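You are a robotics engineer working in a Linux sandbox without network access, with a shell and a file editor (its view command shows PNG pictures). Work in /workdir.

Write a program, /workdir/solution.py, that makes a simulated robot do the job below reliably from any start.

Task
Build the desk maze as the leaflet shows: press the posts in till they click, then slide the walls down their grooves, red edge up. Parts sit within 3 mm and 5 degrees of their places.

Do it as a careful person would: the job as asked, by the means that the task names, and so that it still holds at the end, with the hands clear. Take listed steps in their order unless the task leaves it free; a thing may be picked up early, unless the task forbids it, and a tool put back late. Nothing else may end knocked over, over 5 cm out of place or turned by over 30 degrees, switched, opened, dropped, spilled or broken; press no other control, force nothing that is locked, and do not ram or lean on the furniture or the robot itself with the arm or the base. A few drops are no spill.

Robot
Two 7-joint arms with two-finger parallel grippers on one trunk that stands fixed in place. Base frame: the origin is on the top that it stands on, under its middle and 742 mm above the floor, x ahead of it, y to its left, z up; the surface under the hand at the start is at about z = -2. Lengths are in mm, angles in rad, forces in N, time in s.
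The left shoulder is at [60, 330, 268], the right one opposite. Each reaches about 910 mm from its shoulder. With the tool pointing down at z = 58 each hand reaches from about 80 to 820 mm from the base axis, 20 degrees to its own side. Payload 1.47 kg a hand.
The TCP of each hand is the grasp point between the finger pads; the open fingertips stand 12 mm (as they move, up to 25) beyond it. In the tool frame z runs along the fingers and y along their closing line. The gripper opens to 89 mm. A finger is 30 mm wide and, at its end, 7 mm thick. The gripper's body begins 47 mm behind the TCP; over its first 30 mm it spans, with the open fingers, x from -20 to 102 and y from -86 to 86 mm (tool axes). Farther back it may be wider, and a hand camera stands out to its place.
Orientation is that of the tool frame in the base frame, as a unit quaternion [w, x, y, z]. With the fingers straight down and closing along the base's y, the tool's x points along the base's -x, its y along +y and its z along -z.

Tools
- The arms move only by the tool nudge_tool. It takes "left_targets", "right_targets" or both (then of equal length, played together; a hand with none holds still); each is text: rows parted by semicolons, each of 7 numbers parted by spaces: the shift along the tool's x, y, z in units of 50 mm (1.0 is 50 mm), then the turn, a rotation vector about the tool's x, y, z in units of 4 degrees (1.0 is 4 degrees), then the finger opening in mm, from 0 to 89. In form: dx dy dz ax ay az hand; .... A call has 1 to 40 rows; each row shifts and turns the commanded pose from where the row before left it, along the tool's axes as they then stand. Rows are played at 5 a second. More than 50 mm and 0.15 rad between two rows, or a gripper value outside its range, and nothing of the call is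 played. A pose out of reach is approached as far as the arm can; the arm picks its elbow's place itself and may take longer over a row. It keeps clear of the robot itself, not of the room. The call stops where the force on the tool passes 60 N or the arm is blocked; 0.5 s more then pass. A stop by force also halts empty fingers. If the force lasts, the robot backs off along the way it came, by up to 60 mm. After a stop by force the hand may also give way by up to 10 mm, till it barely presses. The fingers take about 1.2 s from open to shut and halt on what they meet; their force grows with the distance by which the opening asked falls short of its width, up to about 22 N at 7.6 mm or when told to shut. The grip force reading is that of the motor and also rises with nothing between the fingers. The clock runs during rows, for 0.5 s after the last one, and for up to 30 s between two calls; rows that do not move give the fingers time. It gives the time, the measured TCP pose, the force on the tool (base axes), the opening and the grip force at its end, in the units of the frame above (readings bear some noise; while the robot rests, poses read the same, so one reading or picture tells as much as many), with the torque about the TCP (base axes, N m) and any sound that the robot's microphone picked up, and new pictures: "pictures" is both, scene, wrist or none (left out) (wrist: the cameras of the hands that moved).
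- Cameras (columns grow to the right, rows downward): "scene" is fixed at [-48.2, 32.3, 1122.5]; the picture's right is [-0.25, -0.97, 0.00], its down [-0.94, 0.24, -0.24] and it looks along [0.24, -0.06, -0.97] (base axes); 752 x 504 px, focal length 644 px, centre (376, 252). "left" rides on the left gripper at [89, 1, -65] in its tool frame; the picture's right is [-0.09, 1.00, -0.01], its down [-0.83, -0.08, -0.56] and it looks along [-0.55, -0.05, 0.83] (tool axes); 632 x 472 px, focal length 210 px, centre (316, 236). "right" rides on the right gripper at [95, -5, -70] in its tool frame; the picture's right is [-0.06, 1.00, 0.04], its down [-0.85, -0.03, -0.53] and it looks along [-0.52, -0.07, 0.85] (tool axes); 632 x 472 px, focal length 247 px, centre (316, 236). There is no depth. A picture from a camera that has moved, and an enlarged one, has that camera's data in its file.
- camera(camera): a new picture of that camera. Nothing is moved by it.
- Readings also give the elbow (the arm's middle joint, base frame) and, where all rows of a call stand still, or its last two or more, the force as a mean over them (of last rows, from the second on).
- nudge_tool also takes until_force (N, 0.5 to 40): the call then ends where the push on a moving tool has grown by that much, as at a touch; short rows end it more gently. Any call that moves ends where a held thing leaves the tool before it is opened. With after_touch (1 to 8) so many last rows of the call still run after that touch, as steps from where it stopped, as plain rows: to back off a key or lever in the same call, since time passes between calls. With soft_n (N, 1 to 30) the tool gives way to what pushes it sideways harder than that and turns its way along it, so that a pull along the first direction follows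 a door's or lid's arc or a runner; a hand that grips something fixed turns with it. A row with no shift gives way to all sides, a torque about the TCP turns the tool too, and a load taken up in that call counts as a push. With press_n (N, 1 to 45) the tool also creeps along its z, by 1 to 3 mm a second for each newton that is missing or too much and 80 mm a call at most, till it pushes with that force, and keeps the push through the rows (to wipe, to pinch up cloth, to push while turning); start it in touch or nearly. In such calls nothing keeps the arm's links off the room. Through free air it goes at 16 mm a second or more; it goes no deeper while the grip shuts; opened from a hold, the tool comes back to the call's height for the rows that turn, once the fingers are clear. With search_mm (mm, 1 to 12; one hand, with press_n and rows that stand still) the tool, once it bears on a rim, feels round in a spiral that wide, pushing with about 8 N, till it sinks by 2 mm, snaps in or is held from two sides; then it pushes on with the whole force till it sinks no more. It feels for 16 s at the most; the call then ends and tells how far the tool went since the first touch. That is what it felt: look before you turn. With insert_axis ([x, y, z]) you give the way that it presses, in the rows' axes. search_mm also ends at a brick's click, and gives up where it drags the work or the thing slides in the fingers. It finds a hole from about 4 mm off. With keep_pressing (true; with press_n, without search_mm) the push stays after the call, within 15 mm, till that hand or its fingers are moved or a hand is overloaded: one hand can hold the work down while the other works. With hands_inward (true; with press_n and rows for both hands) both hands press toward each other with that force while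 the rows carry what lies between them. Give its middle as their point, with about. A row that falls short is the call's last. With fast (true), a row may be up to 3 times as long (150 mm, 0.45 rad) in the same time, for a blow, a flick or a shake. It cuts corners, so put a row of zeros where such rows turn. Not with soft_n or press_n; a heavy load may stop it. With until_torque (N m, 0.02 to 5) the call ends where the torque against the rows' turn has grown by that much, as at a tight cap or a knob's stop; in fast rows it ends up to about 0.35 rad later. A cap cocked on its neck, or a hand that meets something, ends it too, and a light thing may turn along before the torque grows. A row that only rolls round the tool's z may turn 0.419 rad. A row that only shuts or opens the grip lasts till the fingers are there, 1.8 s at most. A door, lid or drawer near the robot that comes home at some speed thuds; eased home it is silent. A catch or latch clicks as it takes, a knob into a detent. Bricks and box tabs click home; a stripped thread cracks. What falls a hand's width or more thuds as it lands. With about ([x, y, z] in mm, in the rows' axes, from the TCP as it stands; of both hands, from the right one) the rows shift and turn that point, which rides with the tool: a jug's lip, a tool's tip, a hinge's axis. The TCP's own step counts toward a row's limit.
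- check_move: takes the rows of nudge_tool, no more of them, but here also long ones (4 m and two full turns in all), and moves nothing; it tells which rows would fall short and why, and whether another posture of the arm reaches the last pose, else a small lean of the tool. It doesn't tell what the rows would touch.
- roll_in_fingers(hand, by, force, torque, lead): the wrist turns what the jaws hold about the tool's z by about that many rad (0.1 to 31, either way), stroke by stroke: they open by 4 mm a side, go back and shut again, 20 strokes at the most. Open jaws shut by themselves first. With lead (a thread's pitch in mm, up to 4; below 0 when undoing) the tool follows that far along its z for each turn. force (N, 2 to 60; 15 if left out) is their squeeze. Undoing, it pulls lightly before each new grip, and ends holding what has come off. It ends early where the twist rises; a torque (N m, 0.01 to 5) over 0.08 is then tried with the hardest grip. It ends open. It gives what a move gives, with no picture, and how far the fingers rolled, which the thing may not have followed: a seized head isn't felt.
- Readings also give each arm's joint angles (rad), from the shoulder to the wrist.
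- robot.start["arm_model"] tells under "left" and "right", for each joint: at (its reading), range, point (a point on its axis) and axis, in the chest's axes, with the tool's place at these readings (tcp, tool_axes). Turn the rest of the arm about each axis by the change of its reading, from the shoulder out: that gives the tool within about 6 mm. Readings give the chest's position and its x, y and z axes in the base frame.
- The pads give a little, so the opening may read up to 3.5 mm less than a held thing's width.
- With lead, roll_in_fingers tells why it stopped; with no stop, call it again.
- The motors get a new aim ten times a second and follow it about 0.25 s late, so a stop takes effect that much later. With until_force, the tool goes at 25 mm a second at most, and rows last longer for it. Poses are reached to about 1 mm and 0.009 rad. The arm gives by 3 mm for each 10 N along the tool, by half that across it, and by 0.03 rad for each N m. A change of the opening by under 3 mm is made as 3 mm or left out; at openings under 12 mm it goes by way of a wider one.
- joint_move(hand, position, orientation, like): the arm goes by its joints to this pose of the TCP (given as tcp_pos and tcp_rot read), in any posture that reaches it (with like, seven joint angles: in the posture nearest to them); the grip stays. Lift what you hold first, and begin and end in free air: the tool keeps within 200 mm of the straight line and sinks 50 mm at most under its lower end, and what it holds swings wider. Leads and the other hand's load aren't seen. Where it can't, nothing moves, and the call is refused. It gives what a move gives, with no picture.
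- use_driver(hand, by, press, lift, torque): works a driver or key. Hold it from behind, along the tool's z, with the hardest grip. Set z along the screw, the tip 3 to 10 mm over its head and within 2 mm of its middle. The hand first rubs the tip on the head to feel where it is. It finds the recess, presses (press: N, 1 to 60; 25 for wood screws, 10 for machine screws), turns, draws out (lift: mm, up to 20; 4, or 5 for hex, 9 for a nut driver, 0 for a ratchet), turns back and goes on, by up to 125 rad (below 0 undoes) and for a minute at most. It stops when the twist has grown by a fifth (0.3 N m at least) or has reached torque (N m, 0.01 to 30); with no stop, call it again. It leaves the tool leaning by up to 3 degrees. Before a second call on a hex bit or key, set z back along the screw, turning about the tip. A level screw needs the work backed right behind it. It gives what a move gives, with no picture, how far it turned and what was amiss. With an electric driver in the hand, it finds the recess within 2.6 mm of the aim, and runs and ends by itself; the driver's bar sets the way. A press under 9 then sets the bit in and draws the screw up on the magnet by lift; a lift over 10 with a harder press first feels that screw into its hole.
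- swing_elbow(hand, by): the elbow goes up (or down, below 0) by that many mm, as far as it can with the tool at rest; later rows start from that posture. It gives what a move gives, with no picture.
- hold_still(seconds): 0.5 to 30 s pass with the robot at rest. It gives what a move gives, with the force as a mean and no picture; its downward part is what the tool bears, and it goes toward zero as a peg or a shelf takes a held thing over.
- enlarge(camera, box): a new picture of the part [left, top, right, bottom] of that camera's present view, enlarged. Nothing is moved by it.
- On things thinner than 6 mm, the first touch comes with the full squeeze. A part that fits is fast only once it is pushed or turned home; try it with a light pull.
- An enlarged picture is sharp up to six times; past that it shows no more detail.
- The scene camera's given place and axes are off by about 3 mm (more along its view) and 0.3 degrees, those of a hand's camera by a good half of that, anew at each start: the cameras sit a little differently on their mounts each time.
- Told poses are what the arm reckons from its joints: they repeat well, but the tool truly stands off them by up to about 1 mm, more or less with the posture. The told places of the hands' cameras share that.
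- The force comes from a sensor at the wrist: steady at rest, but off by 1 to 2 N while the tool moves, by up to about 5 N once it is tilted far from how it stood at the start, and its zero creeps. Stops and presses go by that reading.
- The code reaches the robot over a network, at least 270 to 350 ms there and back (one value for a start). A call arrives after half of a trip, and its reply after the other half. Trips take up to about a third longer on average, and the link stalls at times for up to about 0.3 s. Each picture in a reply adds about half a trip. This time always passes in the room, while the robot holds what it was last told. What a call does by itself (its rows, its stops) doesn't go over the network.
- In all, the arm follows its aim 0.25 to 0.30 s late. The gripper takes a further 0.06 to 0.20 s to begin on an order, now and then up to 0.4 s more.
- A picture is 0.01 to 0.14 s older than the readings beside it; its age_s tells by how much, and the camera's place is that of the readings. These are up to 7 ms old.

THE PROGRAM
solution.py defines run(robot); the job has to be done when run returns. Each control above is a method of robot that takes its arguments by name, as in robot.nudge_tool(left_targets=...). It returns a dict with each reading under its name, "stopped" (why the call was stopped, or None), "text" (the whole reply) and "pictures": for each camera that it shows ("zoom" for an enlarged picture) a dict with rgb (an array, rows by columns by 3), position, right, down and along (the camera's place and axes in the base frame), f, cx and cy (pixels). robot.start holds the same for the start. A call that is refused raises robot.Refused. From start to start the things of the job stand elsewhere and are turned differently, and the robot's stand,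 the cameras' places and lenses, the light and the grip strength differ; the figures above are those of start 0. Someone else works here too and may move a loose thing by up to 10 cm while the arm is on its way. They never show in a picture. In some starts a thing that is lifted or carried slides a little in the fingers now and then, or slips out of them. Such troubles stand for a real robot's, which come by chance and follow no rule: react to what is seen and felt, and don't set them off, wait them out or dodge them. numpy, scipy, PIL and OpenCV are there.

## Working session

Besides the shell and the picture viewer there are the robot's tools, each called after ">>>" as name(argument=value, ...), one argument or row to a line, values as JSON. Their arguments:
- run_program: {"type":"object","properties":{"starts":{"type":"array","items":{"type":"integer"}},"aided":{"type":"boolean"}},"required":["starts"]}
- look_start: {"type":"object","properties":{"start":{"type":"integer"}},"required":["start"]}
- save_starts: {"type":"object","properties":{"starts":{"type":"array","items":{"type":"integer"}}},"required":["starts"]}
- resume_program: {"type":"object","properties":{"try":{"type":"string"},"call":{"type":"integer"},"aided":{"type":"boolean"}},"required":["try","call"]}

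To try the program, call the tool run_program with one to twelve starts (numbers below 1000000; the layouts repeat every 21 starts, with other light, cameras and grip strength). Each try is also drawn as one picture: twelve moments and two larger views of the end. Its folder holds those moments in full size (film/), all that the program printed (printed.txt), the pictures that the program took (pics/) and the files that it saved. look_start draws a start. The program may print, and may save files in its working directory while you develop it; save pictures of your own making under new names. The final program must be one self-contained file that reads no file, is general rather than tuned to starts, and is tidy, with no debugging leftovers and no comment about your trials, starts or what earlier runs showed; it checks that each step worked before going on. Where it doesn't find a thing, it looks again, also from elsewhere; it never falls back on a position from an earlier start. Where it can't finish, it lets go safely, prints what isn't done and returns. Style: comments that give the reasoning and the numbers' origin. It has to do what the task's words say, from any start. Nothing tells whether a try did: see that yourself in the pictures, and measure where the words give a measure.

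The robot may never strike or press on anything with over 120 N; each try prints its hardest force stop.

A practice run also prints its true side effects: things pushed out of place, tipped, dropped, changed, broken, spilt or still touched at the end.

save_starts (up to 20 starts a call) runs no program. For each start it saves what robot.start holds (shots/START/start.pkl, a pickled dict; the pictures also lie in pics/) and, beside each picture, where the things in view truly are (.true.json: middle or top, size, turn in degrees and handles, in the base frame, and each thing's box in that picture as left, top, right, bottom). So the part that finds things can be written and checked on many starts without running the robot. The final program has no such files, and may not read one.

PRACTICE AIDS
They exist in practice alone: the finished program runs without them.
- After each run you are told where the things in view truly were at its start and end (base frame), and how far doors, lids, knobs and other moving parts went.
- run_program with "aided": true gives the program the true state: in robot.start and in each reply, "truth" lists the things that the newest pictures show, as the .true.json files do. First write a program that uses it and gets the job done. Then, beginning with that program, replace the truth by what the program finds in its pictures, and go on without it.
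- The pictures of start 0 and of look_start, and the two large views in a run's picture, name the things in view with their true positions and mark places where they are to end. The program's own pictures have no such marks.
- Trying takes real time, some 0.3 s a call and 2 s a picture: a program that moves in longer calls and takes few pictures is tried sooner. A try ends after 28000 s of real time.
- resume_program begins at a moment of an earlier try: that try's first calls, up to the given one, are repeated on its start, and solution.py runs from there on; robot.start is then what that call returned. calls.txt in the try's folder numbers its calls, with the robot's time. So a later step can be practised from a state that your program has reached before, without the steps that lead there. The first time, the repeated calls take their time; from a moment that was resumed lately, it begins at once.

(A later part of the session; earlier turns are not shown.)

>>> run_program(
  starts=[42,43,45],
)

```text
start 42: the program crashed; ended at 153 s after 68 calls; force stops 0; side effects: dm post is still touched; picture: runs/012_start42/film.png
truly, at the start (base frame, mm): short wall middle [401.0, 175.0, 16.0], turned -1.0 degrees; short wall middle [120.0, -32.0, 16.0], turned 46.0 degrees; short wall middle [533.0, 434.0, 16.0], turned 20.0 degrees; short wall middle [211.0, -300.0, 16.0], turned -18.0 degrees; short wall middle [422.0, 217.0, 16.0], turned 5.0 degrees; short wall middle [74.0, -150.0, 16.0], turned -98.0 degrees; short wall middle [550.0, 283.0, 16.0], turned -73.0 degrees; short wall middle [429.0, -271.0, 16.0], turned -122.0 degrees; short wall middle [409.0, 438.0, 16.0], turned 78.0 degrees; short wall middle [374.0, -456.0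, 16.0], turned 165.0 degrees; short wall middle [402.0, 297.0, 16.0], turned 14.0 degrees; short wall middle [467.0, -287.0, 16.0], turned 76.0 degrees; grooved post middle [178.0, 147.0, 4.0], turned 173.0 degrees; grooved post middle [277.0, 262.0, 4.0], turned 139.0 degrees; grooved post middle [193.0, 271.0, 4.0], turned 45.0 degrees; grooved post middle [171.0, 324.0, 4.0], turned -22.0 degrees
truly, at the end (base frame, mm): short wall middle [401.0, 175.0, 16.0], turned -1.0 degrees; short wall middle [120.0, -32.0, 16.0], turned 46.0 degrees; short wall middle [533.0, 434.0, 16.0], turned 20.0 degrees; short wall middle [211.0, -300.0, 16.0], turned -18.0 degrees; short wall middle [422.0, 217.0, 16.0], turned 5.0 degrees; short wall middle [74.0, -150.0, 16.0], turned -98.0 degrees; short wall middle [550.0, 283.0, 16.0], turned -73.0 degrees; short wall middle [429.0, -271.0, 16.0], turned -122.0 degrees; short wall middle [409.0, 438.0, 16.0], turned 78.0 degrees; short wall middle [374.0, -456.0, 16.0], turned 165.0 degrees; short wall middle [402.0, 297.0, 16.0], turned 14.0 degrees; short wall middle [467.0, -287.0, 16.0], turned 76.0 degrees; grooved post middle [178.0, 147.0, 4.0], turned 173.0 degrees; grooved post middle [246.0, 25.0, 39.0], turned -179.0 degrees; grooved post middle [193.0, 271.0, 4.0], turned 45.0 degrees; grooved post middle [171.0, 324.0, 4.0], turned -22.0 degrees
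  85.2 board [343.9 -22.4 13.3 -1.55 1.01] (12.53,14.13) (([0.16 -1.01 0.80],[-1.54 0.94 3.91]),([-0.16 1.01 -0.80],[1.42 0.62 -1.15])) 
  98.1 plan (((1,0),(1,1)),((2,1),(2,2))) 
  98.1 fetch post [277.3 261.4 3.28] 0.74 left 0.58 (False,0,0.00,-19,6.00) 0 [0.34 -0.72 0.00 2.92 -0.00 0.94 -0.36] 
 107.6 examine post [278.6 259.6 3.32] [3.22 -3.78 0.04] (0.84,0.45) d001
 107.6 take left 2.37 (False,1,0.00,-15,6.00) 0 
 117.4 gripped 0.40 12.20 12.06 [-0.26 -0.12 -0.25] 
 122.8 inspect post 1.40 [0.99 -0.06 -0.13] [0.00 -0.04 -0.06] 0.82 d002
 133.3 taken 12.20 [0.14 0.14 0.03] [0.06 0.27 -0.15] 
 145.3 inspect post 1.40 [0.26 0.10 0.91] [-0.00 -0.47 -0.02] 0.60 d003
 145.3 inspect post 6.00 [-1.15 0.05 2.51] [-0.00 0.06 -0.01] 0.73 d004
 145.3 inspect post 16.00 [-3.56 -0.10 5.24] [-0.01 1.52 -0.02] 0.71 d005
 145.3 socket (1,0) [-0.05 0.40 0.00] 
 152.9 settled [-0.42 0.66 10.3] [-0.12 -0.02 -0.26] 
Traceback (most recent call last):
  File "solution.py", line 1709, in run
    builder.build()
    ~~~~~~~~~~~~~^^
  File "solution.py", line 1689, in build
    self.put("post", node)
    ~~~~~~~~^^^^^^^^^^^^^^
  File "solution.py", line 1677, in put
    self.advance(kind, place)
    ~~~~~~~~~~~~^^^^^^^^^^^^^
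  File "solution.py", line 1647, in advance
    (self.press_post if kind == "post" else self.slide_wall)(*placing, place)
    ~~~~~~~~~~~~~~~~~~~~~~~~~~~~~~~~~~~~~~~~~~~~~~~~~~~~~~~~^^^^^^^^^^^^^^^^^
  File "solution.py", line 1555, in press_post
    arm.touch_down(arm.over(seat) + 2, force=4.0, step=2.0)
                   ^^^^^^^^
AttributeError: 'Arm' object has no attribute 'over'

start 43: the program crashed; ended at 154 s after 65 calls; force stops 0; side effects: dm post is still touched; picture: runs/012_start43/film.png
truly, at the start (base frame, mm): short wall middle [123.0, 42.0, 12.0], turned -128.0 degrees; short wall middle [215.0, -253.0, 12.0], turned -108.0 degrees; short wall middle [210.0, 258.0, 12.0], turned 1.0 degrees; short wall middle [165.0, -66.0, 12.0], turned -94.0 degrees; short wall middle [223.0, 499.0, 12.0], turned -54.0 degrees; short wall middle [583.0, 263.0, 12.0], turned -5.0 degrees; short wall middle [416.0, -282.0, 12.0], turned -100.0 degrees; short wall middle [413.0, 269.0, 12.0], turned -151.0 degrees; short wall middle [499.0, -298.0, 12.0], turned -167.0 degrees; short wall middle [183.0, 194.0, 12.0], turned -157.0 degrees; short wall middle [107.0, -234.0, 12.0], turned 0.0 degrees; grooved post middle [376.0, 183.0, 1.0], turned -177.0 degrees; grooved post middle [539.0, 400.0, 1.0], turned 161.0 degrees; grooved post middle [357.0, 438.0, 1.0], turned 93.0 degrees; grooved post middle [330.0, 307.0, 1.0], turned -90.0 degrees; grooved post middle [383.0, -251.0, 1.0], turned -139.0 degrees
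truly, at the end (base frame, mm): short wall middle [123.0, 42.0, 12.0], turned -128.0 degrees; short wall middle [215.0, -253.0, 12.0], turned -108.0 degrees; short wall middle [210.0, 258.0, 12.0], turned 1.0 degrees; short wall middle [165.0, -66.0, 12.0], turned -94.0 degrees; short wall middle [223.0, 499.0, 12.0], turned -54.0 degrees; short wall middle [417.0, -490.0, 12.0], turned 136.0 degrees; short wall middle [583.0, 263.0, 12.0], turned -5.0 degrees; short wall middle [416.0, -282.0, 12.0], turned -100.0 degrees; short wall middle [413.0, 269.0, 12.0], turned -151.0 degrees; short wall middle [499.0, -298.0, 12.0], turned -167.0 degrees; short wall middle [183.0, 194.0, 12.0], turned -157.0 degrees; short wall middle [107.0, -234.0, 12.0], turned 0.0 degrees; grooved post middle [376.0, 183.0, 1.0], turned -177.0 degrees; grooved post middle [539.0, 400.0, 1.0], turned 161.0 degrees; grooved post middle [357.0, 438.0, 1.0], turned 93.0 degrees; grooved post middle [271.0, 52.0, 37.0], turned 174.0 degrees
  83.8 board [358.0 -4.50 10.8 -1.68 0.98] (10.73,10.83) (([0.11 -0.42 0.05],[-0.29 0.09 -0.11]),([-0.11 0.42 -0.05],[0.36 -0.25 0.15])) 
  96.6 plan (((1,0),(1,1)),((2,1),(2,2))) 
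  96.6 fetch post [329.0 309.9 0.96] 0.62 left 0.54 (False,0,0.00,-15,6.00) 0 [0.13 -0.57 0.00 2.84 0.00 0.87 -1.27] 
 107.9 examine post [328.8 310.5 1.02] [-0.18 2.46 0.06] (0.91,0.29) d001
 107.9 take left 0.54 (False,0,0.00,-15,6.00) 0 
 118.5 gripped -0.56 11.60 11.78 [0.27 -0.18 -1.34] 
 125.3 inspect post 1.40 [0.69 -0.18 0.86] [0.01 0.19 -0.04] 0.59 d002
 125.3 inspect post 6.00 [1.76 -0.16 0.56] [0.01 -1.37 -0.09] 0.72 d003
 125.3 inspect post 16.00 [-4.32 -0.02 -0.72] [0.01 17.4 0.04] 0.70 d004
 139.3 taken 11.60 [-0.08 0.30 0.30] [0.03 -0.11 0.00] 
 149.1 inspect post 1.40 [-0.16 -0.11 -0.47] [0.01 0.08 -0.00] 0.46 d005
 149.1 inspect post 6.00 [0.53 -0.11 -2.50] [0.02 2.50 -0.02] 0.86 d006
 149.1 socket (1,0) [0.32 0.04 0.00] 
 154.1 settled [-0.02 -0.14 13.4] [0.01 0.08 0.31] 
Traceback (most recent call last):
  File "solution.py", line 1709, in run
    builder.build()
    ~~~~~~~~~~~~~^^
  File "solution.py", line 1689, in build
    self.put("post", node)
    ~~~~~~~~^^^^^^^^^^^^^^
  File "solution.py", line 1677, in put
    self.advance(kind, place)
    ~~~~~~~~~~~~^^^^^^^^^^^^^
  File "solution.py", line 1647, in advance
    (self.press_post if kind == "post" else self.slide_wall)(*placing, place)
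    ~~~~~~~~~~~~~~~~~~~~~~~~~~~~~~~~~~~~~~~~~~~~~~~~~~~~~~~~^^^^^^^^^^^^^^^^^
  File "solution.py", line 1555, in press_post
    arm.touch_down(arm.over(seat) + 2, force=4.0, step=2.0)
                   ^^^^^^^^
AttributeError: 'Arm' object has no attribute 'over'

start 45: the program crashed; ended at 156 s after 65 calls; force stops 0; side effects: dm post is still touched; picture: runs/012_start45/film.png
truly, at the start (base frame, mm): short wall middle [230.0, 395.0, 12.0], turned 28.0 degrees; short wall middle [160.0, -80.0, 12.0], turned 156.0 degrees; short wall middle [201.0, 238.0, 12.0], turned -118.0 degrees; short wall middle [177.0, 36.0, 12.0], turned -105.0 degrees; short wall middle [596.0, 299.0, 12.0], turned 128.0 degrees; short wall middle [306.0, -180.0, 12.0], turned 93.0 degrees; short wall middle [281.0, 463.0, 12.0], turned 139.0 degrees; short wall middle [181.0, -219.0, 12.0], turned 114.0 degrees; short wall middle [462.0, 251.0, 12.0], turned -108.0 degrees; short wall middle [359.0, -422.0, 12.0], turned 173.0 degrees; short wall middle [279.0, 248.0, 12.0], turned 60.0 degrees; short wall middle [561.0, -236.0, 12.0], turned 31.0 degrees; grooved post middle [632.0, 461.0, 1.0], turned 104.0 degrees; grooved post middle [536.0, 368.0, 1.0], turned -109.0 degrees; grooved post middle [463.0, 484.0, 1.0], turned -62.0 degrees; grooved post middle [397.0, 287.0, 1.0], turned -165.0 degrees
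truly, at the end (base frame, mm): short wall middle [230.0, 395.0, 12.0], turned 28.0 degrees; short wall middle [160.0, -80.0, 12.0], turned 156.0 degrees; short wall middle [201.0, 238.0, 12.0], turned -118.0 degrees; short wall middle [177.0, 36.0, 12.0], turned -105.0 degrees; short wall middle [596.0, 299.0, 12.0], turned 128.0 degrees; short wall middle [306.0, -180.0, 12.0], turned 93.0 degrees; short wall middle [281.0, 463.0, 12.0], turned 139.0 degrees; short wall middle [181.0, -219.0, 12.0], turned 114.0 degrees; short wall middle [462.0, 251.0, 12.0], turned -108.0 degrees; short wall middle [359.0, -422.0, 12.0], turned 173.0 degrees; short wall middle [279.0, 248.0, 12.0], turned 60.0 degrees; grooved post middle [632.0, 461.0, 1.0], turned 104.0 degrees; grooved post middle [536.0, 368.0, 1.0], turned -109.0 degrees; grooved post middle [463.0, 484.0, 1.0], turned -62.0 degrees; grooved post middle [285.0, 92.0, 37.0], turned 173.0 degrees; grooved post middle [459.0, -237.0, 1.0], turned -89.0 degrees
ch post [396.5 283.8 1.20] 0.53 left 0.75 (False,0,0.00,-19,6.00) 0 [0.17 -0.36 0.00 2.68 -0.00 0.82 -2.44] 
         >> head pan, tilt: [0.124, 1.054]
         >> head pan, tilt: [0.124, 1.054]
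 111.8 examine post [401.6 288.7 1.26] [-0.19 -0.37 0.07] (0.93,0.25) d001
 111.8 take left 0.75 (False,0,0.00,-19,6.00) 0 
         >> head pan, tilt: [0.124, 1.054]
         >> head pan, tilt: [0.124, 1.054]
         >> head pan, tilt: [0.124, 1.054]
         >> head pan, tilt: [0.124, 1.054]
 121.9 gripped -0.22 10.90 11.08 [0.22 -0.32 0.13] 
         >> head pan, tilt: [0.124, 1.054]
         >> head pan, tilt: [0.124, 1.054]
 129.7 inspect post 1.40 [0.18 -0.12 0.08] [-0.00 0.02 -0.08] 0.55 d002
 129.7 inspect post 6.00 [1.11 -0.14 -0.21] [-0.01 -1.28 -0.01] 0.64 d003
 129.7 inspect post 16.00 [-4.08 -0.49 -2.44] [-0.00 18.4 0.02] 0.68 d004
         >> head pan, tilt: [0.124, 1.054]
         >> head pan, tilt: [0.124, 1.054]
         >> head pan, tilt: [0.124, 1.054]
         >> head pan, tilt: [0.124, 1.054]
         >> head pan, tilt: [0.124, 1.054]
 143.2 taken 11.20 [-0.58 0.19 0.23] [0.17 0.01 0.03] 
         >> head pan, tilt: [0.124, 1.054]
         >> head pan, tilt: [0.124, 1.054]
         >> head pan, tilt: [0.124, 1.054]
         >> head pan, tilt: [0.124, 1.054]
         >> head pan, tilt: [0.124, 1.054]
 152.8 inspect post 1.40 [-0.43 0.25 -0.76] [0.00 0.20 -0.03] 0.89 d005
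 152.8 socket (1,0) [-0.62 0.18 0.00] 
         >> head pan, tilt: [0.124, 1.054]
         >> head pan, tilt: [0.124, 1.054]
 156.2 settled [-0.14 0.10 13.5] [-0.11 -0.03 0.03] 
Traceback (most recent call last):
  File "solution.py", line 1709, in run
    builder.build()
    ~~~~~~~~~~~~~^^
  File "solution.py", line 1689, in build
    self.put("post", node)
    ~~~~~~~~^^^^^^^^^^^^^^
  File "solution.py", line 1677, in put
    self.advance(kind, place)
    ~~~~~~~~~~~~^^^^^^^^^^^^^
  File "solution.py", line 1647, in advance
    (self.press_post if kind == "post" else self.slide_wall)(*placing, place)
    ~~~~~~~~~~~~~~~~~~~~~~~~~~~~~~~~~~~~~~~~~~~~~~~~~~~~~~~~^^^^^^^^^^^^^^^^^
  File "solution.py", line 1555, in press_post
    arm.touch_down(arm.over(seat) + 2, force=4.0, step=2.0)
                   ^^^^^^^^
AttributeError: 'Arm' object has no attribute 'over'
```

```bash
cd /workdir; wc -l src/*.py dev/*.py; cat src/p1*.py src/p2*.py; cat dev/dbg.py dev/mk.py
```

```text
   170 src/p1_base.py
   115 src/p2_view.py
   181 src/p3_board.py
   170 src/p4_parts.py
   211 src/p5_arm.py
   113 src/p6_desk.py
   256 src/p7_plan.py
   500 src/p8_build.py
    43 dev/base0.py
    31 dev/dbg.py
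    22 dev/e1.py
    27 dev/e2.py
    56 dev/e3.py
    23 dev/e4.py
    36 dev/kin0.py
    51 dev/lib.py
     8 dev/m2.py
     8 dev/mk.py
    13 dev/mont.py
     9 dev/sub.py
     7 dev/t1.py
    20 dev/t2.py
    22 dev/t3.py
    13 dev/t4.py
    10 dev/t5.py
    18 dev/t6.py
    10 dev/t7.py
    12 dev/t8.py
    10 dev/t9.py
     9 dev/tile.py
    18 dev/util.py
  2192 total
"""Build the desk maze: eight posts into their sockets, then the walls into the grooves.

The hand cameras find the board, the leaflet and the loose parts. Posts lie flat, so
one hand picks a post up and the other takes it by its red end and presses it in.
Walls stand red edge up and go straight from the table into their grooves. Every part
is looked at before it is gripped, in the hand, and again where it has been put.

Units are mm, rad, N and s. Poses are 4 x 4 matrices in the base frame.
"""
import collections
import copy
import itertools

import cv2
import numpy as np
from scipy import ndimage
from scipy.optimize import least_squares
from scipy.spatial.transform import Rotation
from scipy.stats import siegelslopes

HANDS = ("left", "right")
SIDE = {"left": 1, "right": -1}
OTHER = {"left": "right", "right": "left"}
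UP = np.array([0.0, 0.0, 1.0])
DEG = np.pi / 180

WIDE = 88.0       # the gripper's widest opening
GAP = 6.0         # between an open finger and its part: thrice what sight and arm are off by
HOVER = 140.0     # of the TCP over the table in transit: a held wall clears the maze by 40 mm
STAND_OFF = 45.0  # from which the taking hand closes in at a hand-over

# The kit at scale 1, as measured in enlarged pictures. The real kit is a few percent
# larger or smaller as a whole; its scale is taken from the pitch of the sockets.
PITCH = 96.0
WIDTH = 12.0        # of posts and of walls
HEIGHT = 36.0       # of walls, and of posts without their peg
PEG = 8.0           # length of the peg
CORE = 6.0          # width of the peg, which is the post's core between its grooves
GROOVE = 4.6
CAP = 0.6           # thickness of the red layer
WALL_BODY = 82.4
WALL_LENGTH = 88.4  # with both tongues
TONGUE = 3.6
BOARD_THICK = 16.0
BOARD_RIM = 19.0    # from the outer sockets to the board's edge
LABEL = 60.0        # side of the START and GOAL squares
LEAFLET_SLOPE = 60 * DEG  # of the leaflet's stand; the sheet has the A format, lying

# Nodes of the grid are (column, row), seen as on the leaflet: START lies in the cell
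# at the front left, GOAL in that at the back right. The corner posts come fitted.
NODES = [(i, j) for j in range(3) for i in range(4)]
CORNERS = [(0, 0), (3, 0), (0, 2), (3, 2)]
SOCKETS = [node for node in NODES if node not in CORNERS]
EDGES = [(a, b) for a, b in itertools.combinations(NODES, 2)
         if abs(a[0] - b[0]) + abs(a[1] - b[1]) == 1]


class Trouble(Exception):
    """A step has not worked; whoever catches this looks afresh and tries again."""


class Lost(Trouble):
    """The board does not seem to be where it was."""


# --------------------------------------------------------------------------- geometry

def unit(v):
    return v / np.maximum(np.linalg.norm(v, axis=-1, keepdims=True), 1e-12)


def rotation(vector):
    return cv2.Rodrigues(np.asarray(vector, float))[0]


def rotation_vector(matrix):
    return Rotation.from_matrix(matrix[:3, :3]).as_rotvec()


def pose(position=(0, 0, 0), axes=np.eye(3)):
    result = np.eye(4)
    result[:3, :3], result[:3, 3] = axes, position
    return result


def shift(x=0.0, y=0.0, z=0.0):
    return pose((x, y, z))


def turn(x=0.0, y=0.0, z=0.0):
    return pose(axes=rotation((x, y, z)))


def inverse(frame):
    return pose(-frame[:3, 3] @ frame[:3, :3], frame[:3, :3].T)


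def apply(frame, points):
    return np.asarray(points, float) @ frame[:3, :3].T + frame[:3, 3]


def bearing(vector):
    return np.arctan2(vector[1], vector[0])


def wrap(angle, period=2 * np.pi):
    return (angle + period / 2) % period - period / 2


def apart(a, b):
    """Level distance between the origins of two poses."""
    return np.linalg.norm(a[:2, 3] - b[:2, 3])


def downward(position, heading, lean=0.0):
    """Tool pose with the fingers down and the camera behind them, facing `heading`.

    A positive lean swings the fingertips toward the camera's side.
    """
    return shift(*position) @ turn(z=heading) @ turn(y=np.pi + lean)


def box(x, y, z):
    """A box as [low corner, high corner]; a number is a centred size, a pair a range."""
    return np.array([(-v / 2, v / 2) if np.isscalar(v) else sorted(v) for v in (x, y, z)], float).T


def corners(bounds):
    return np.array(list(itertools.product(*bounds.T)))


def grown(solid, margin):
    return solid[0], solid[1] + [[-margin], [margin]]


def rod(start, end, radius):
    """A round bar as solids, (pose, box): four slabs that make an octagon."""
    length = np.linalg.norm(np.subtract(end, start))
    along = np.subtract(end, start) / length
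    across = unit(np.cross(along, np.eye(3)[np.abs(along).argmin()]))
    frame = pose(start, np.column_stack([across, np.cross(along, across), along]))
    return [(frame @ turn(z=k * np.pi / 4), box(2 * radius, 0.8 * radius, (0, length))) for k in range(4)]


def clearance(these, those):
    """The least gap between two lists of solids by separating axes; negative if they overlap."""
    def unpack(solids):
        frames, bounds = (np.array(column) for column in zip(*solids))
        axes = frames[:, :3, :3].transpose(0, 2, 1)
        middles = frames[:, :3, 3] + np.einsum("nk,nkd->nd", bounds.mean(1), axes)
        return middles, axes, axes * (bounds[:, 1] - bounds[:, 0])[..., None] / 2

    (middle_a, axes_a, half_a), (middle_b, axes_b, half_b) = unpack(these), unpack(those)
    between = middle_a[:, None] - middle_b
    rough = (np.abs(between) - np.abs(half_a).sum(1)[:, None] - np.abs(half_b).sum(1)).max(2)
    a, b = np.nonzero(rough <= max(rough.min(), 30))  # gaps over 30 mm need not be exact
    crossed = np.cross(axes_a[a][:, :, None], axes_b[b][:, None]).reshape(-1, 9, 3)
    axes = np.concatenate([axes_a[a], axes_b[b], unit(crossed + 1e-6)], 1)
    spans = np.abs(axes @ np.concatenate([half_a[a], half_b[b]], 1).transpose(0, 2, 1)).sum(2)
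    return min((np.abs(np.einsum("nkd,nd->nk", axes, between[a, b])) - spans).max(1).min(), 30)


def fingertip(opening):
    """How far the fingertips stand beyond the TCP.

    The fingers ride on 55 mm links: 12 mm when wide open, 25 mm when nearly shut.
    """
    return np.sqrt(55.0 ** 2 - (opening / 2 - 9) ** 2) - 29.9


# --------------------------------------------------------------------------- pictures

class View:
    """A picture with its camera. `offset` and `mount` mend the camera's told pose."""

    def __init__(self, picture, offset=np.eye(4), mount=np.eye(4)):
        axes = np.column_stack([picture[k] for k in ("right", "down", "along")])
        self.told = pose(picture["position"], Rotation.from_matrix(axes).as_matrix())
        self.frame = offset @ self.told @ mount
        self.rgb = np.asarray(picture["rgb"], np.float32)
        self.f = picture["f"]
        self.centre = np.array([picture["cx"], picture["cy"]]) - 0.5  # as array indices
        self.hand = None
        self.screens = []  # (pose, box) of the fingers, which hide what is behind them

    @property
    def eye(self):
        return self.frame[:3, 3]

    def project(self, points):
        local = apply(inverse(self.frame), points)
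        return self.centre + self.f * local[..., :2] / np.maximum(local[..., 2:], 1.0)

    def rays(self, pixels):
        return (np.asarray(pixels, float) - self.centre) / self.f @ self.frame[:3, :2].T + self.frame[:3, 2]

    def on_level(self, pixels, z):
        """Where the rays through these pixels meet the level plane at height z."""
        rays = self.rays(pixels)
        return self.eye + rays * (z - self.eye[2]) / np.minimum(rays[..., 2:], -1e-3)

    def pixels_per_mm(self, point):
        return self.f / max(apply(inverse(self.frame), point)[2], 1.0)

    def hidden(self, points, solids):
        """Which points have one of the solids, (pose, box), between them and the camera."""
        result = np.zeros(len(points), bool)
        for frame, bounds in solids:
            start = apply(inverse(frame), points)
            way = apply(inverse(frame), self.eye) - start + 1e-9
            a, b = (bounds[0] + 0.03 - start) / way, (bounds[1] - 0.03 - start) / way
            enter, leave = np.minimum(a, b).max(1), np.maximum(a, b).min(1)
            result |= (enter < leave) & (leave > 0) & (enter < 1)
        return result

    def shows(self, points, solids=(), border=3):
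        points = np.atleast_2d(points)
        pixels = self.project(points)
        size = np.array(self.rgb.shape[1::-1])
        inside = ((pixels >= border) & (pixels < size - 1 - border)).all(1)
        return inside & ~self.hidden(points, [*self.screens, *solids])

    def flattened(self, plane, half, step):
        """The picture as it lies on the x-y plane of a pose, `half` to either side.

        Columns run along x and rows along y, `step` mm apart. Also returns the
        function that takes (column, row) back to the base frame.
        """
        count = np.round(np.broadcast_to(half, 2) / step).astype(int)
        corner = plane @ shift(*(-count * step))
        local = (inverse(self.frame) @ corner)[:3]
        lens = np.array([[self.f, 0, self.centre[0]], [0, self.f, self.centre[1]], [0, 0, 1]])
        warp = lens @ (local[:, [0, 1, 3]] * [step, step, 1])
        columns, rows = (2 * count + 1).tolist()
        image = cv2.warpPerspective(self.rgb, warp, (columns, rows), borderMode=cv2.BORDER_REPLICATE,
                                    flags=cv2.INTER_LINEAR | cv2.WARP_INVERSE_MAP)
        return image, lambda cell: apply(corner, [cell[0] * step, cell[1] * step, 0])


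# Colours are judged by ratios, which shade and exposure leave alone. The 12 grey levels
# added below the line keep the grain of dark places from counting as colour.

def redness(rgb):
    """About 0.7 for the kit's red; orange is marked down by its excess of green over blue."""
    r, g, b = np.moveaxis(rgb, -1, 0)
    return (r - g - np.maximum(g - b, 0)) / (r + 12)


def yellowness(rgb):
    r, g, b = np.moveaxis(rgb, -1, 0)
    return (np.minimum(r, g) - b) / (np.maximum(r, g) + 12)


def greenness(rgb):
    r, g, b = np.moveaxis(rgb, -1, 0)
    return (g - (r + b) / 2) / (g + 12)


def patches(view, mask, z):
    """The mask's blobs as rectangles on the level z: (pose, length, width, fill, pixels)."""
    count, labels, stats, _ = cv2.connectedComponentsWithStats(mask.astype(np.uint8))
    for k in range(1, count):
        left, top, width, height, area = stats[k]
        if area < 20:
            continue
        blob = (labels[top:top + height, left:left + width] == k).astype(np.uint8)
        outline = cv2.findContours(blob, cv2.RETR_EXTERNAL, cv2.CHAIN_APPROX_NONE)[0][0]
        points = view.on_level(outline[:, 0] + [left, top], z)[:, :2].astype(np.float32)
        (x, y), (a, b), angle = cv2.minAreaRect(points)
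        fill = cv2.contourArea(points) / max(a * b, 1e-6)
        if a < b:
            a, b, angle = b, a, angle + 90
        grain = 0.7 / view.pixels_per_mm([x, y, z])  # the outline runs through pixel centres
        colours = view.rgb[top:top + height, left:left + width][blob > 0]
        yield shift(x, y, z) @ turn(z=angle * DEG), a + grain, b + grain, fill, colours


def peak(score):
    """(column, row) of the highest score, refined by parabolas, and that score."""
    row, column = np.add(np.unravel_index(score[1:-1, 1:-1].argmax(), np.subtract(score.shape, 2)), 1)
    lines = score[row, column - 1:column + 2], score[row - 1:row + 2, column]
    finer = [np.clip((a - c) / min(2 * (a - 2 * b + c), -1e-9), -1, 1) for a, b, c in lines]
    return np.array([column, row]) + finer, score[row, column]




_S = {"t": 0, "n": 0}
np.set_printoptions(precision=2, suppress=True, linewidth=200)
def _f(x):
    if isinstance(x, (float, np.floating)): return "%.2f" % x
    if isinstance(x, dict): return _f(list(x.values()))
    if isinstance(x, (list, tuple)): return "(" + ",".join(_f(v) for v in x) + ")"
    if isinstance(x, np.ndarray): return "[" + " ".join("%.2f" % v if abs(v) < 10 else "%.1f" % v for v in x.flat) + "]"
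    return str(x)
def log(what, *a, pic=None):
    if what is None:
        r, h = a; _S["t"] = r["t"]
        st = r["stopped"] or ""
        if r.get("heard") or (st and "as much as was asked" not in st):
            print("%6.1f   .. %s %s heard=%s F=%s w=%s" % (r["t"], r[h + "_tcp_pos"], st[:130], r.get("heard"), r[h + "_ft_force"], r[h + "_grip_width"]), flush=True)
        for l in r["text"].split("\n"):
            if l.strip() and not l.startswith(("left_", "right_", "t:", "chest", "left joints allow", "right joints allow", "stopped in", "heard")): print("         >>", l[:200])
        return
    name = ""
    if pic:
        v, shape, frame = pic[:3]; im = np.ascontiguousarray(np.clip(v.rgb, 0, 255).astype(np.uint8)[:, :, ::-1])
        _S["n"] += 1; name = "d%03d" % _S["n"]
        import pickle
        d = dict(v.__dict__); d["rgb"] = cv2.imencode(".jpg", im, [cv2.IMWRITE_JPEG_QUALITY, 97, cv2.IMWRITE_JPEG_SAMPLING_FACTOR, cv2.IMWRITE_JPEG_SAMPLING_FACTOR_444])[1]
        pickle.dump((d, shape.kind, shape.bounds[1, 2] / 18, frame, what, *pic[3:]), open(name + ".pkl", "wb"))
        p, n, r = shape.outline(v, frame)
        for q, rr in zip(v.project(apply(frame, p)), r):
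            cv2.circle(im, (int(q[0] * 8), int(q[1] * 8)), 12, (255, 255, 0) if rr else (255, 0, 0), -1, cv2.LINE_AA, 3)
        cv2.putText(im, name, (4, 20), 0, 0.7, (0, 255, 255), 2); cv2.imwrite(name + ".jpg", im)
    print("%6.1f %s %s %s" % (_S["t"], what, " ".join(_f(x) for x in a), name), flush=True)
# python dev/mk.py [final | extra.py]
import sys,glob,re
s=''.join(open(f).read() for f in sorted(glob.glob('/workdir/src/p*.py')))
if sys.argv[1:]==['final']:
    s=''.join(l for l in s.splitlines(True) if not re.match(r'\s*log\(',l))
else:
    s+=open('/workdir/dev/dbg.py').read()+''.join(open(f).read() for f in sys.argv[1:])
open('/workdir/solution.py','w').write(s); compile(s,'solution.py','exec'); print(s.count('\n'),'lines')
```

```bash
cd /workdir; cat src/p5*.py
```

```text
# --------------------------------------------------------------------------- the arms

def finger_solids(tool, opening):
    """The fingers: 7 mm thick over their last 12 mm and 13 mm behind that."""
    tip, half = fingertip(opening), opening / 2
    return [(tool, box(30, (side * half, side * (half + thick)), (tip - back, tip - front)))
            for side in (-1, 1) for thick, front, back in ((7, 0, 12), (13, 12, 50))]


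def hand_solids(tool, opening):
    """The whole hand, as outlined in pictures that the other hand took of it."""
    return finger_solids(tool, opening) + [(tool, bounds) for bounds in (
        box(26, opening + 72, (-32, fingertip(opening) - 38)),  # finger links
        box(20, 116 + 0.68 * opening, (-75, -32)),              # knuckles
        box(52, 100, (-90, -45)),                               # body
        box(76, 104, (-215, -90)),                              # motor and flange
        box((-58, 0), 34, (-120, -78)),                         # plug
        box((0, 114), 48, (-105, -52)))]                        # camera


class Chain:
    """The joints of an arm, as told by robot.start."""

    def __init__(self, start, hand):
        model = start["arm_model"][hand]
        chest = pose(start["chest position"], np.transpose(start["chest axes"]))
        self.rest = np.array(model["at"])
        self.low, self.high = np.transpose(model["range"]) + [[0.06], [-0.06]]
        self.points = apply(chest, model["point"])
        self.axes = unit(np.array(model["axis"]) @ chest[:3, :3].T)
        self.tool = chest @ pose(model["tcp"], Rotation.from_matrix(np.transpose(model["tool_axes"])).as_matrix())
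        self.shoulder = self.points[0]

    def forward(self, joints):
        """The tool's pose, and a point and a direction for each joint's axis."""
        frame, points, axes = np.eye(4), [], []
        for point, axis, angle in zip(self.points, self.axes, joints - self.rest):
            points.append(apply(frame, point))
            axes.append(frame[:3, :3] @ axis)
            spin = rotation(angle * axis)
            frame = frame @ pose(point - spin @ point, spin)
        return frame @ self.tool, np.array(points), np.array(axes)

    def solve(self, target, joints):
        """Joint angles near these for a tool pose, or None. The third joint is spared: the elbow stays up."""
        ease = np.array([1, 1, 0.25, 1, 1, 1, 1])
        for _ in range(30):
            tool, points, axes = self.forward(joints)
            error = np.r_[(target - tool)[:3, 3] / 300, rotation_vector(target @ inverse(tool))]
            if np.abs(error).max() < 5e-4:
                return joints
            slopes = np.vstack([np.cross(axes, tool[:3, 3] - points).T / 300, axes.T]) * ease
            step = ease * (slopes.T @ np.linalg.solve(slopes @ slopes.T + 1e-4 * np.eye(6), error))
            free = joints + step * min(1, 0.5 / max(np.abs(step).max(), 1e-9))
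            joints = np.clip(free, self.low, self.high)
            ease = np.where(joints == free, ease, 0.02)
        return None

    def posture(self, target, twist=0.0):
        """An elbow-up posture for a tool pose, sought from this twist of the forearm; or None."""
        outward = bearing(target[:3, 3] - 250 * target[:3, 2] - self.shoulder)
        seed = np.array([self.axes[0, 2] * outward, 0, 0, 2.4, twist, 0.7 * np.cos(twist / 1.2), 0])
        tool, _, axes = self.forward(seed)
        spin = Rotation.from_matrix((target @ inverse(tool))[:3, :3]).as_quat()
        seed[6] = wrap(2 * np.arctan2(spin[:3] @ axes[6], spin[3]))
        return self.solve(target, seed)

    def links(self, joints):
        """Solids of the shoulder with the upper arm, and of the forearm with the wrist."""
        _, points, axes = self.forward(joints)
        upper = rod(points[1] + 55 * axes[1], points[1] - 135 * axes[1], 50) + rod(points[1], points[3], 48)
        lower = rod(points[3], points[5], 45) + rod(points[5] - 65 * axes[5], points[5] + 65 * axes[5], 40)
        return upper, lower + rod(points[6] - 60 * axes[6], points[6] + 60 * axes[6], 40)


class Arm:
    """One arm with its gripper and camera. Poses are mended by `offset` on the way in and out."""

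    def __init__(self, robot, hand):
        self.robot, self.hand = robot, hand
        self.chain = Chain(robot.start, hand)
        self.offset = self.mount = np.eye(4)
        self.read(robot.start)
        self.aim = self.told  # rows add to the commanded pose, which no reply tells
        self.opening = min(self.width, WIDE)
        self.lens = View(robot.camera(camera=hand)["pictures"][hand])
        self.bracket = inverse(self.told) @ self.lens.told
        self.part = self.held = None  # what it holds, and that part's pose in the tool frame

    @property
    def tool(self):
        return self.offset @ self.told

    def read(self, reply):
        w, x, y, z = reply[self.hand + "_tcp_rot"]
        self.told = pose(reply[self.hand + "_tcp_pos"], Rotation.from_quat([x, y, z, w]).as_matrix())
        self.joints = np.array(reply[self.hand + "_joint angles"])
        self.width = reply[self.hand + "_grip_width"]
        self.clicked = any(sound in str(reply.get("heard")) for sound in ("snap", "click"))

    def solids(self, tool, opening=None):
        load = [(tool @ self.held, self.part.shape.bounds)] if self.part else []
        return hand_solids(tool, self.width if opening is None else opening) + load

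    def move(self, control, **arguments):
        try:
            reply = control(**arguments)
        except self.robot.Refused as refusal:
            raise Trouble(f"the {self.hand} arm refused a move: {refusal}") from refusal
        self.read(reply)
        log(None, reply, self.hand)
        return reply

    def swing(self, target, joints):
        """Go by the joints, to this posture."""
        goal = inverse(self.offset) @ target
        reply = self.move(self.robot.joint_move, hand=self.hand, position=goal[:3, 3].tolist(),
                          orientation=np.roll(Rotation.from_matrix(goal[:3, :3]).as_quat(), 1).tolist(),
                          like=joints.tolist())
        self.aim = self.told if reply["stopped"] else goal
        if reply["stopped"]:
            raise Trouble(reply["stopped"])

    def rows(self, goal, step, rest=0):
        """The straight way to a told pose in rows of at most `step` mm, then `rest` still rows."""
        way, spin = (goal - self.aim)[:3, 3], rotation_vector(inverse(self.aim) @ goal)
        count = min(int(np.ceil(max(np.linalg.norm(way) / step, np.linalg.norm(spin) / 0.12) - 1e-6)), 40 - rest)
        rows = [np.r_[way @ self.aim[:3, :3] @ rotation(spin * k / count) / 50, spin / (4 * DEG)] / count
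                for k in range(count)] + [np.zeros(6)] * max(rest, count == 0)
        text = "; ".join(" ".join(f"{number:.5f}" for number in (*row, self.opening)) for row in rows)
        return {self.hand + "_targets": text}

    def reaches(self, target):
        """Whether the robot itself finds the straight way to this pose open."""
        return "fall short" not in self.robot.check_move(**self.rows(inverse(self.offset) @ target, 20))["text"]

    def glide(self, target, step=40.0, rest=0, **feeling):
        """Go straight. A stop is trouble, except at a touch that the move feels for."""
        goal = inverse(self.offset) @ target
        reply = self.move(self.robot.nudge_tool, **self.rows(goal, step, rest), **feeling)
        stopped = reply["stopped"] or ""
        if "row's line" in stopped:
            line = unit((goal - self.aim)[:3, 3])
            self.aim = shift(*line * (line @ (self.told - goal)[:3, 3])) @ goal
        else:
            self.aim = self.told if stopped else goal
        if stopped and ("row's line" not in stopped or not feeling):
            raise Trouble(stopped)
        if not feeling and np.linalg.norm((self.told - goal)[:3, 3]) > 6:
            raise Trouble(f"the {self.hand} hand fell short")

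    def rise(self, by, step=40.0, rest=0, **feeling):
        self.glide(shift(z=by) @ self.offset @ self.aim, step, rest, **feeling)

    def touch_down(self, by, force, step=5.0):
        """Sink until the push has grown by `force`; returns how much of the way was left."""
        lowest = self.aim[2, 3] - by
        self.rise(-by, step, until_force=force)
        return self.told[2, 3] - lowest

    def feel_for_hole(self, radius):
        """Rub round in a spiral under a light push until the held part sinks in."""
        reply = self.move(self.robot.nudge_tool, **self.rows(self.aim, 1.0, 4), press_n=9, search_mm=radius,
                          insert_axis=(-self.aim[2, :3]).tolist())
        # Where the push lasts, the arm has given way by 0.3 mm for each newton.
        push = 0 if reply["stopped"] else reply[self.hand + "_ft_force"][2]
        self.aim = shift(z=-0.3 * push) @ self.told

    def settle(self, target, tolerance=0.25):
        """Come down onto a pose from just above, making up for what the joints' friction leaves.

        All steps go down slowly, so friction pulls the same way as on the way further in.
        """
        trim = np.zeros(6)
        for height in (4.5, 3.0, 1.5, 0.0):
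            goal = shift(z=height) @ target
            self.glide(nudged(goal, np.eye(3), trim), step=4.0)
            error = np.r_[(goal - self.tool)[:2, 3], 0, rotation_vector(goal @ inverse(self.tool))]
            if np.linalg.norm(error[:2]) < tolerance and np.abs(error[3:]).max() < tolerance / 40:
                break
            trim += error

    def grip(self, opening):
        if abs(opening - self.opening) > 0.5:
            self.opening = opening
            self.move(self.robot.nudge_tool, **self.rows(self.aim, 1.0, 2))

    def release(self):
        self.part = self.held = None
        self.grip(self.width + 2 * GAP)

    def back_off(self):
        self.glide(self.offset @ self.aim @ shift(z=-STAND_OFF - 15), step=20)

    def look(self, points=None):
        """A new picture, enlarged as far as these points allow."""
        if points is None:
            picture = self.robot.camera(camera=self.hand)["pictures"][self.hand]
        else:
            self.lens.frame = self.tool @ self.bracket @ self.mount
            size = np.array(self.lens.rgb.shape[1::-1])
            pixels = np.clip(self.lens.project(points), 0, size)
            span = size * np.clip((np.ptp(pixels, axis=0) / size).max() * 1.1, 1 / 6, 0.98)
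            corner = np.clip((pixels.min(0) + pixels.max(0) - span) / 2, 0, size - span)
            window = np.round(np.r_[corner, corner + span]).astype(int).tolist()
            picture = self.robot.enlarge(camera=self.hand, box=window)["pictures"]["zoom"]
        view = View(picture, self.offset, self.mount)
        view.hand, view.screens = self.hand, finger_solids(self.tool, self.width + 3)
        return view
```

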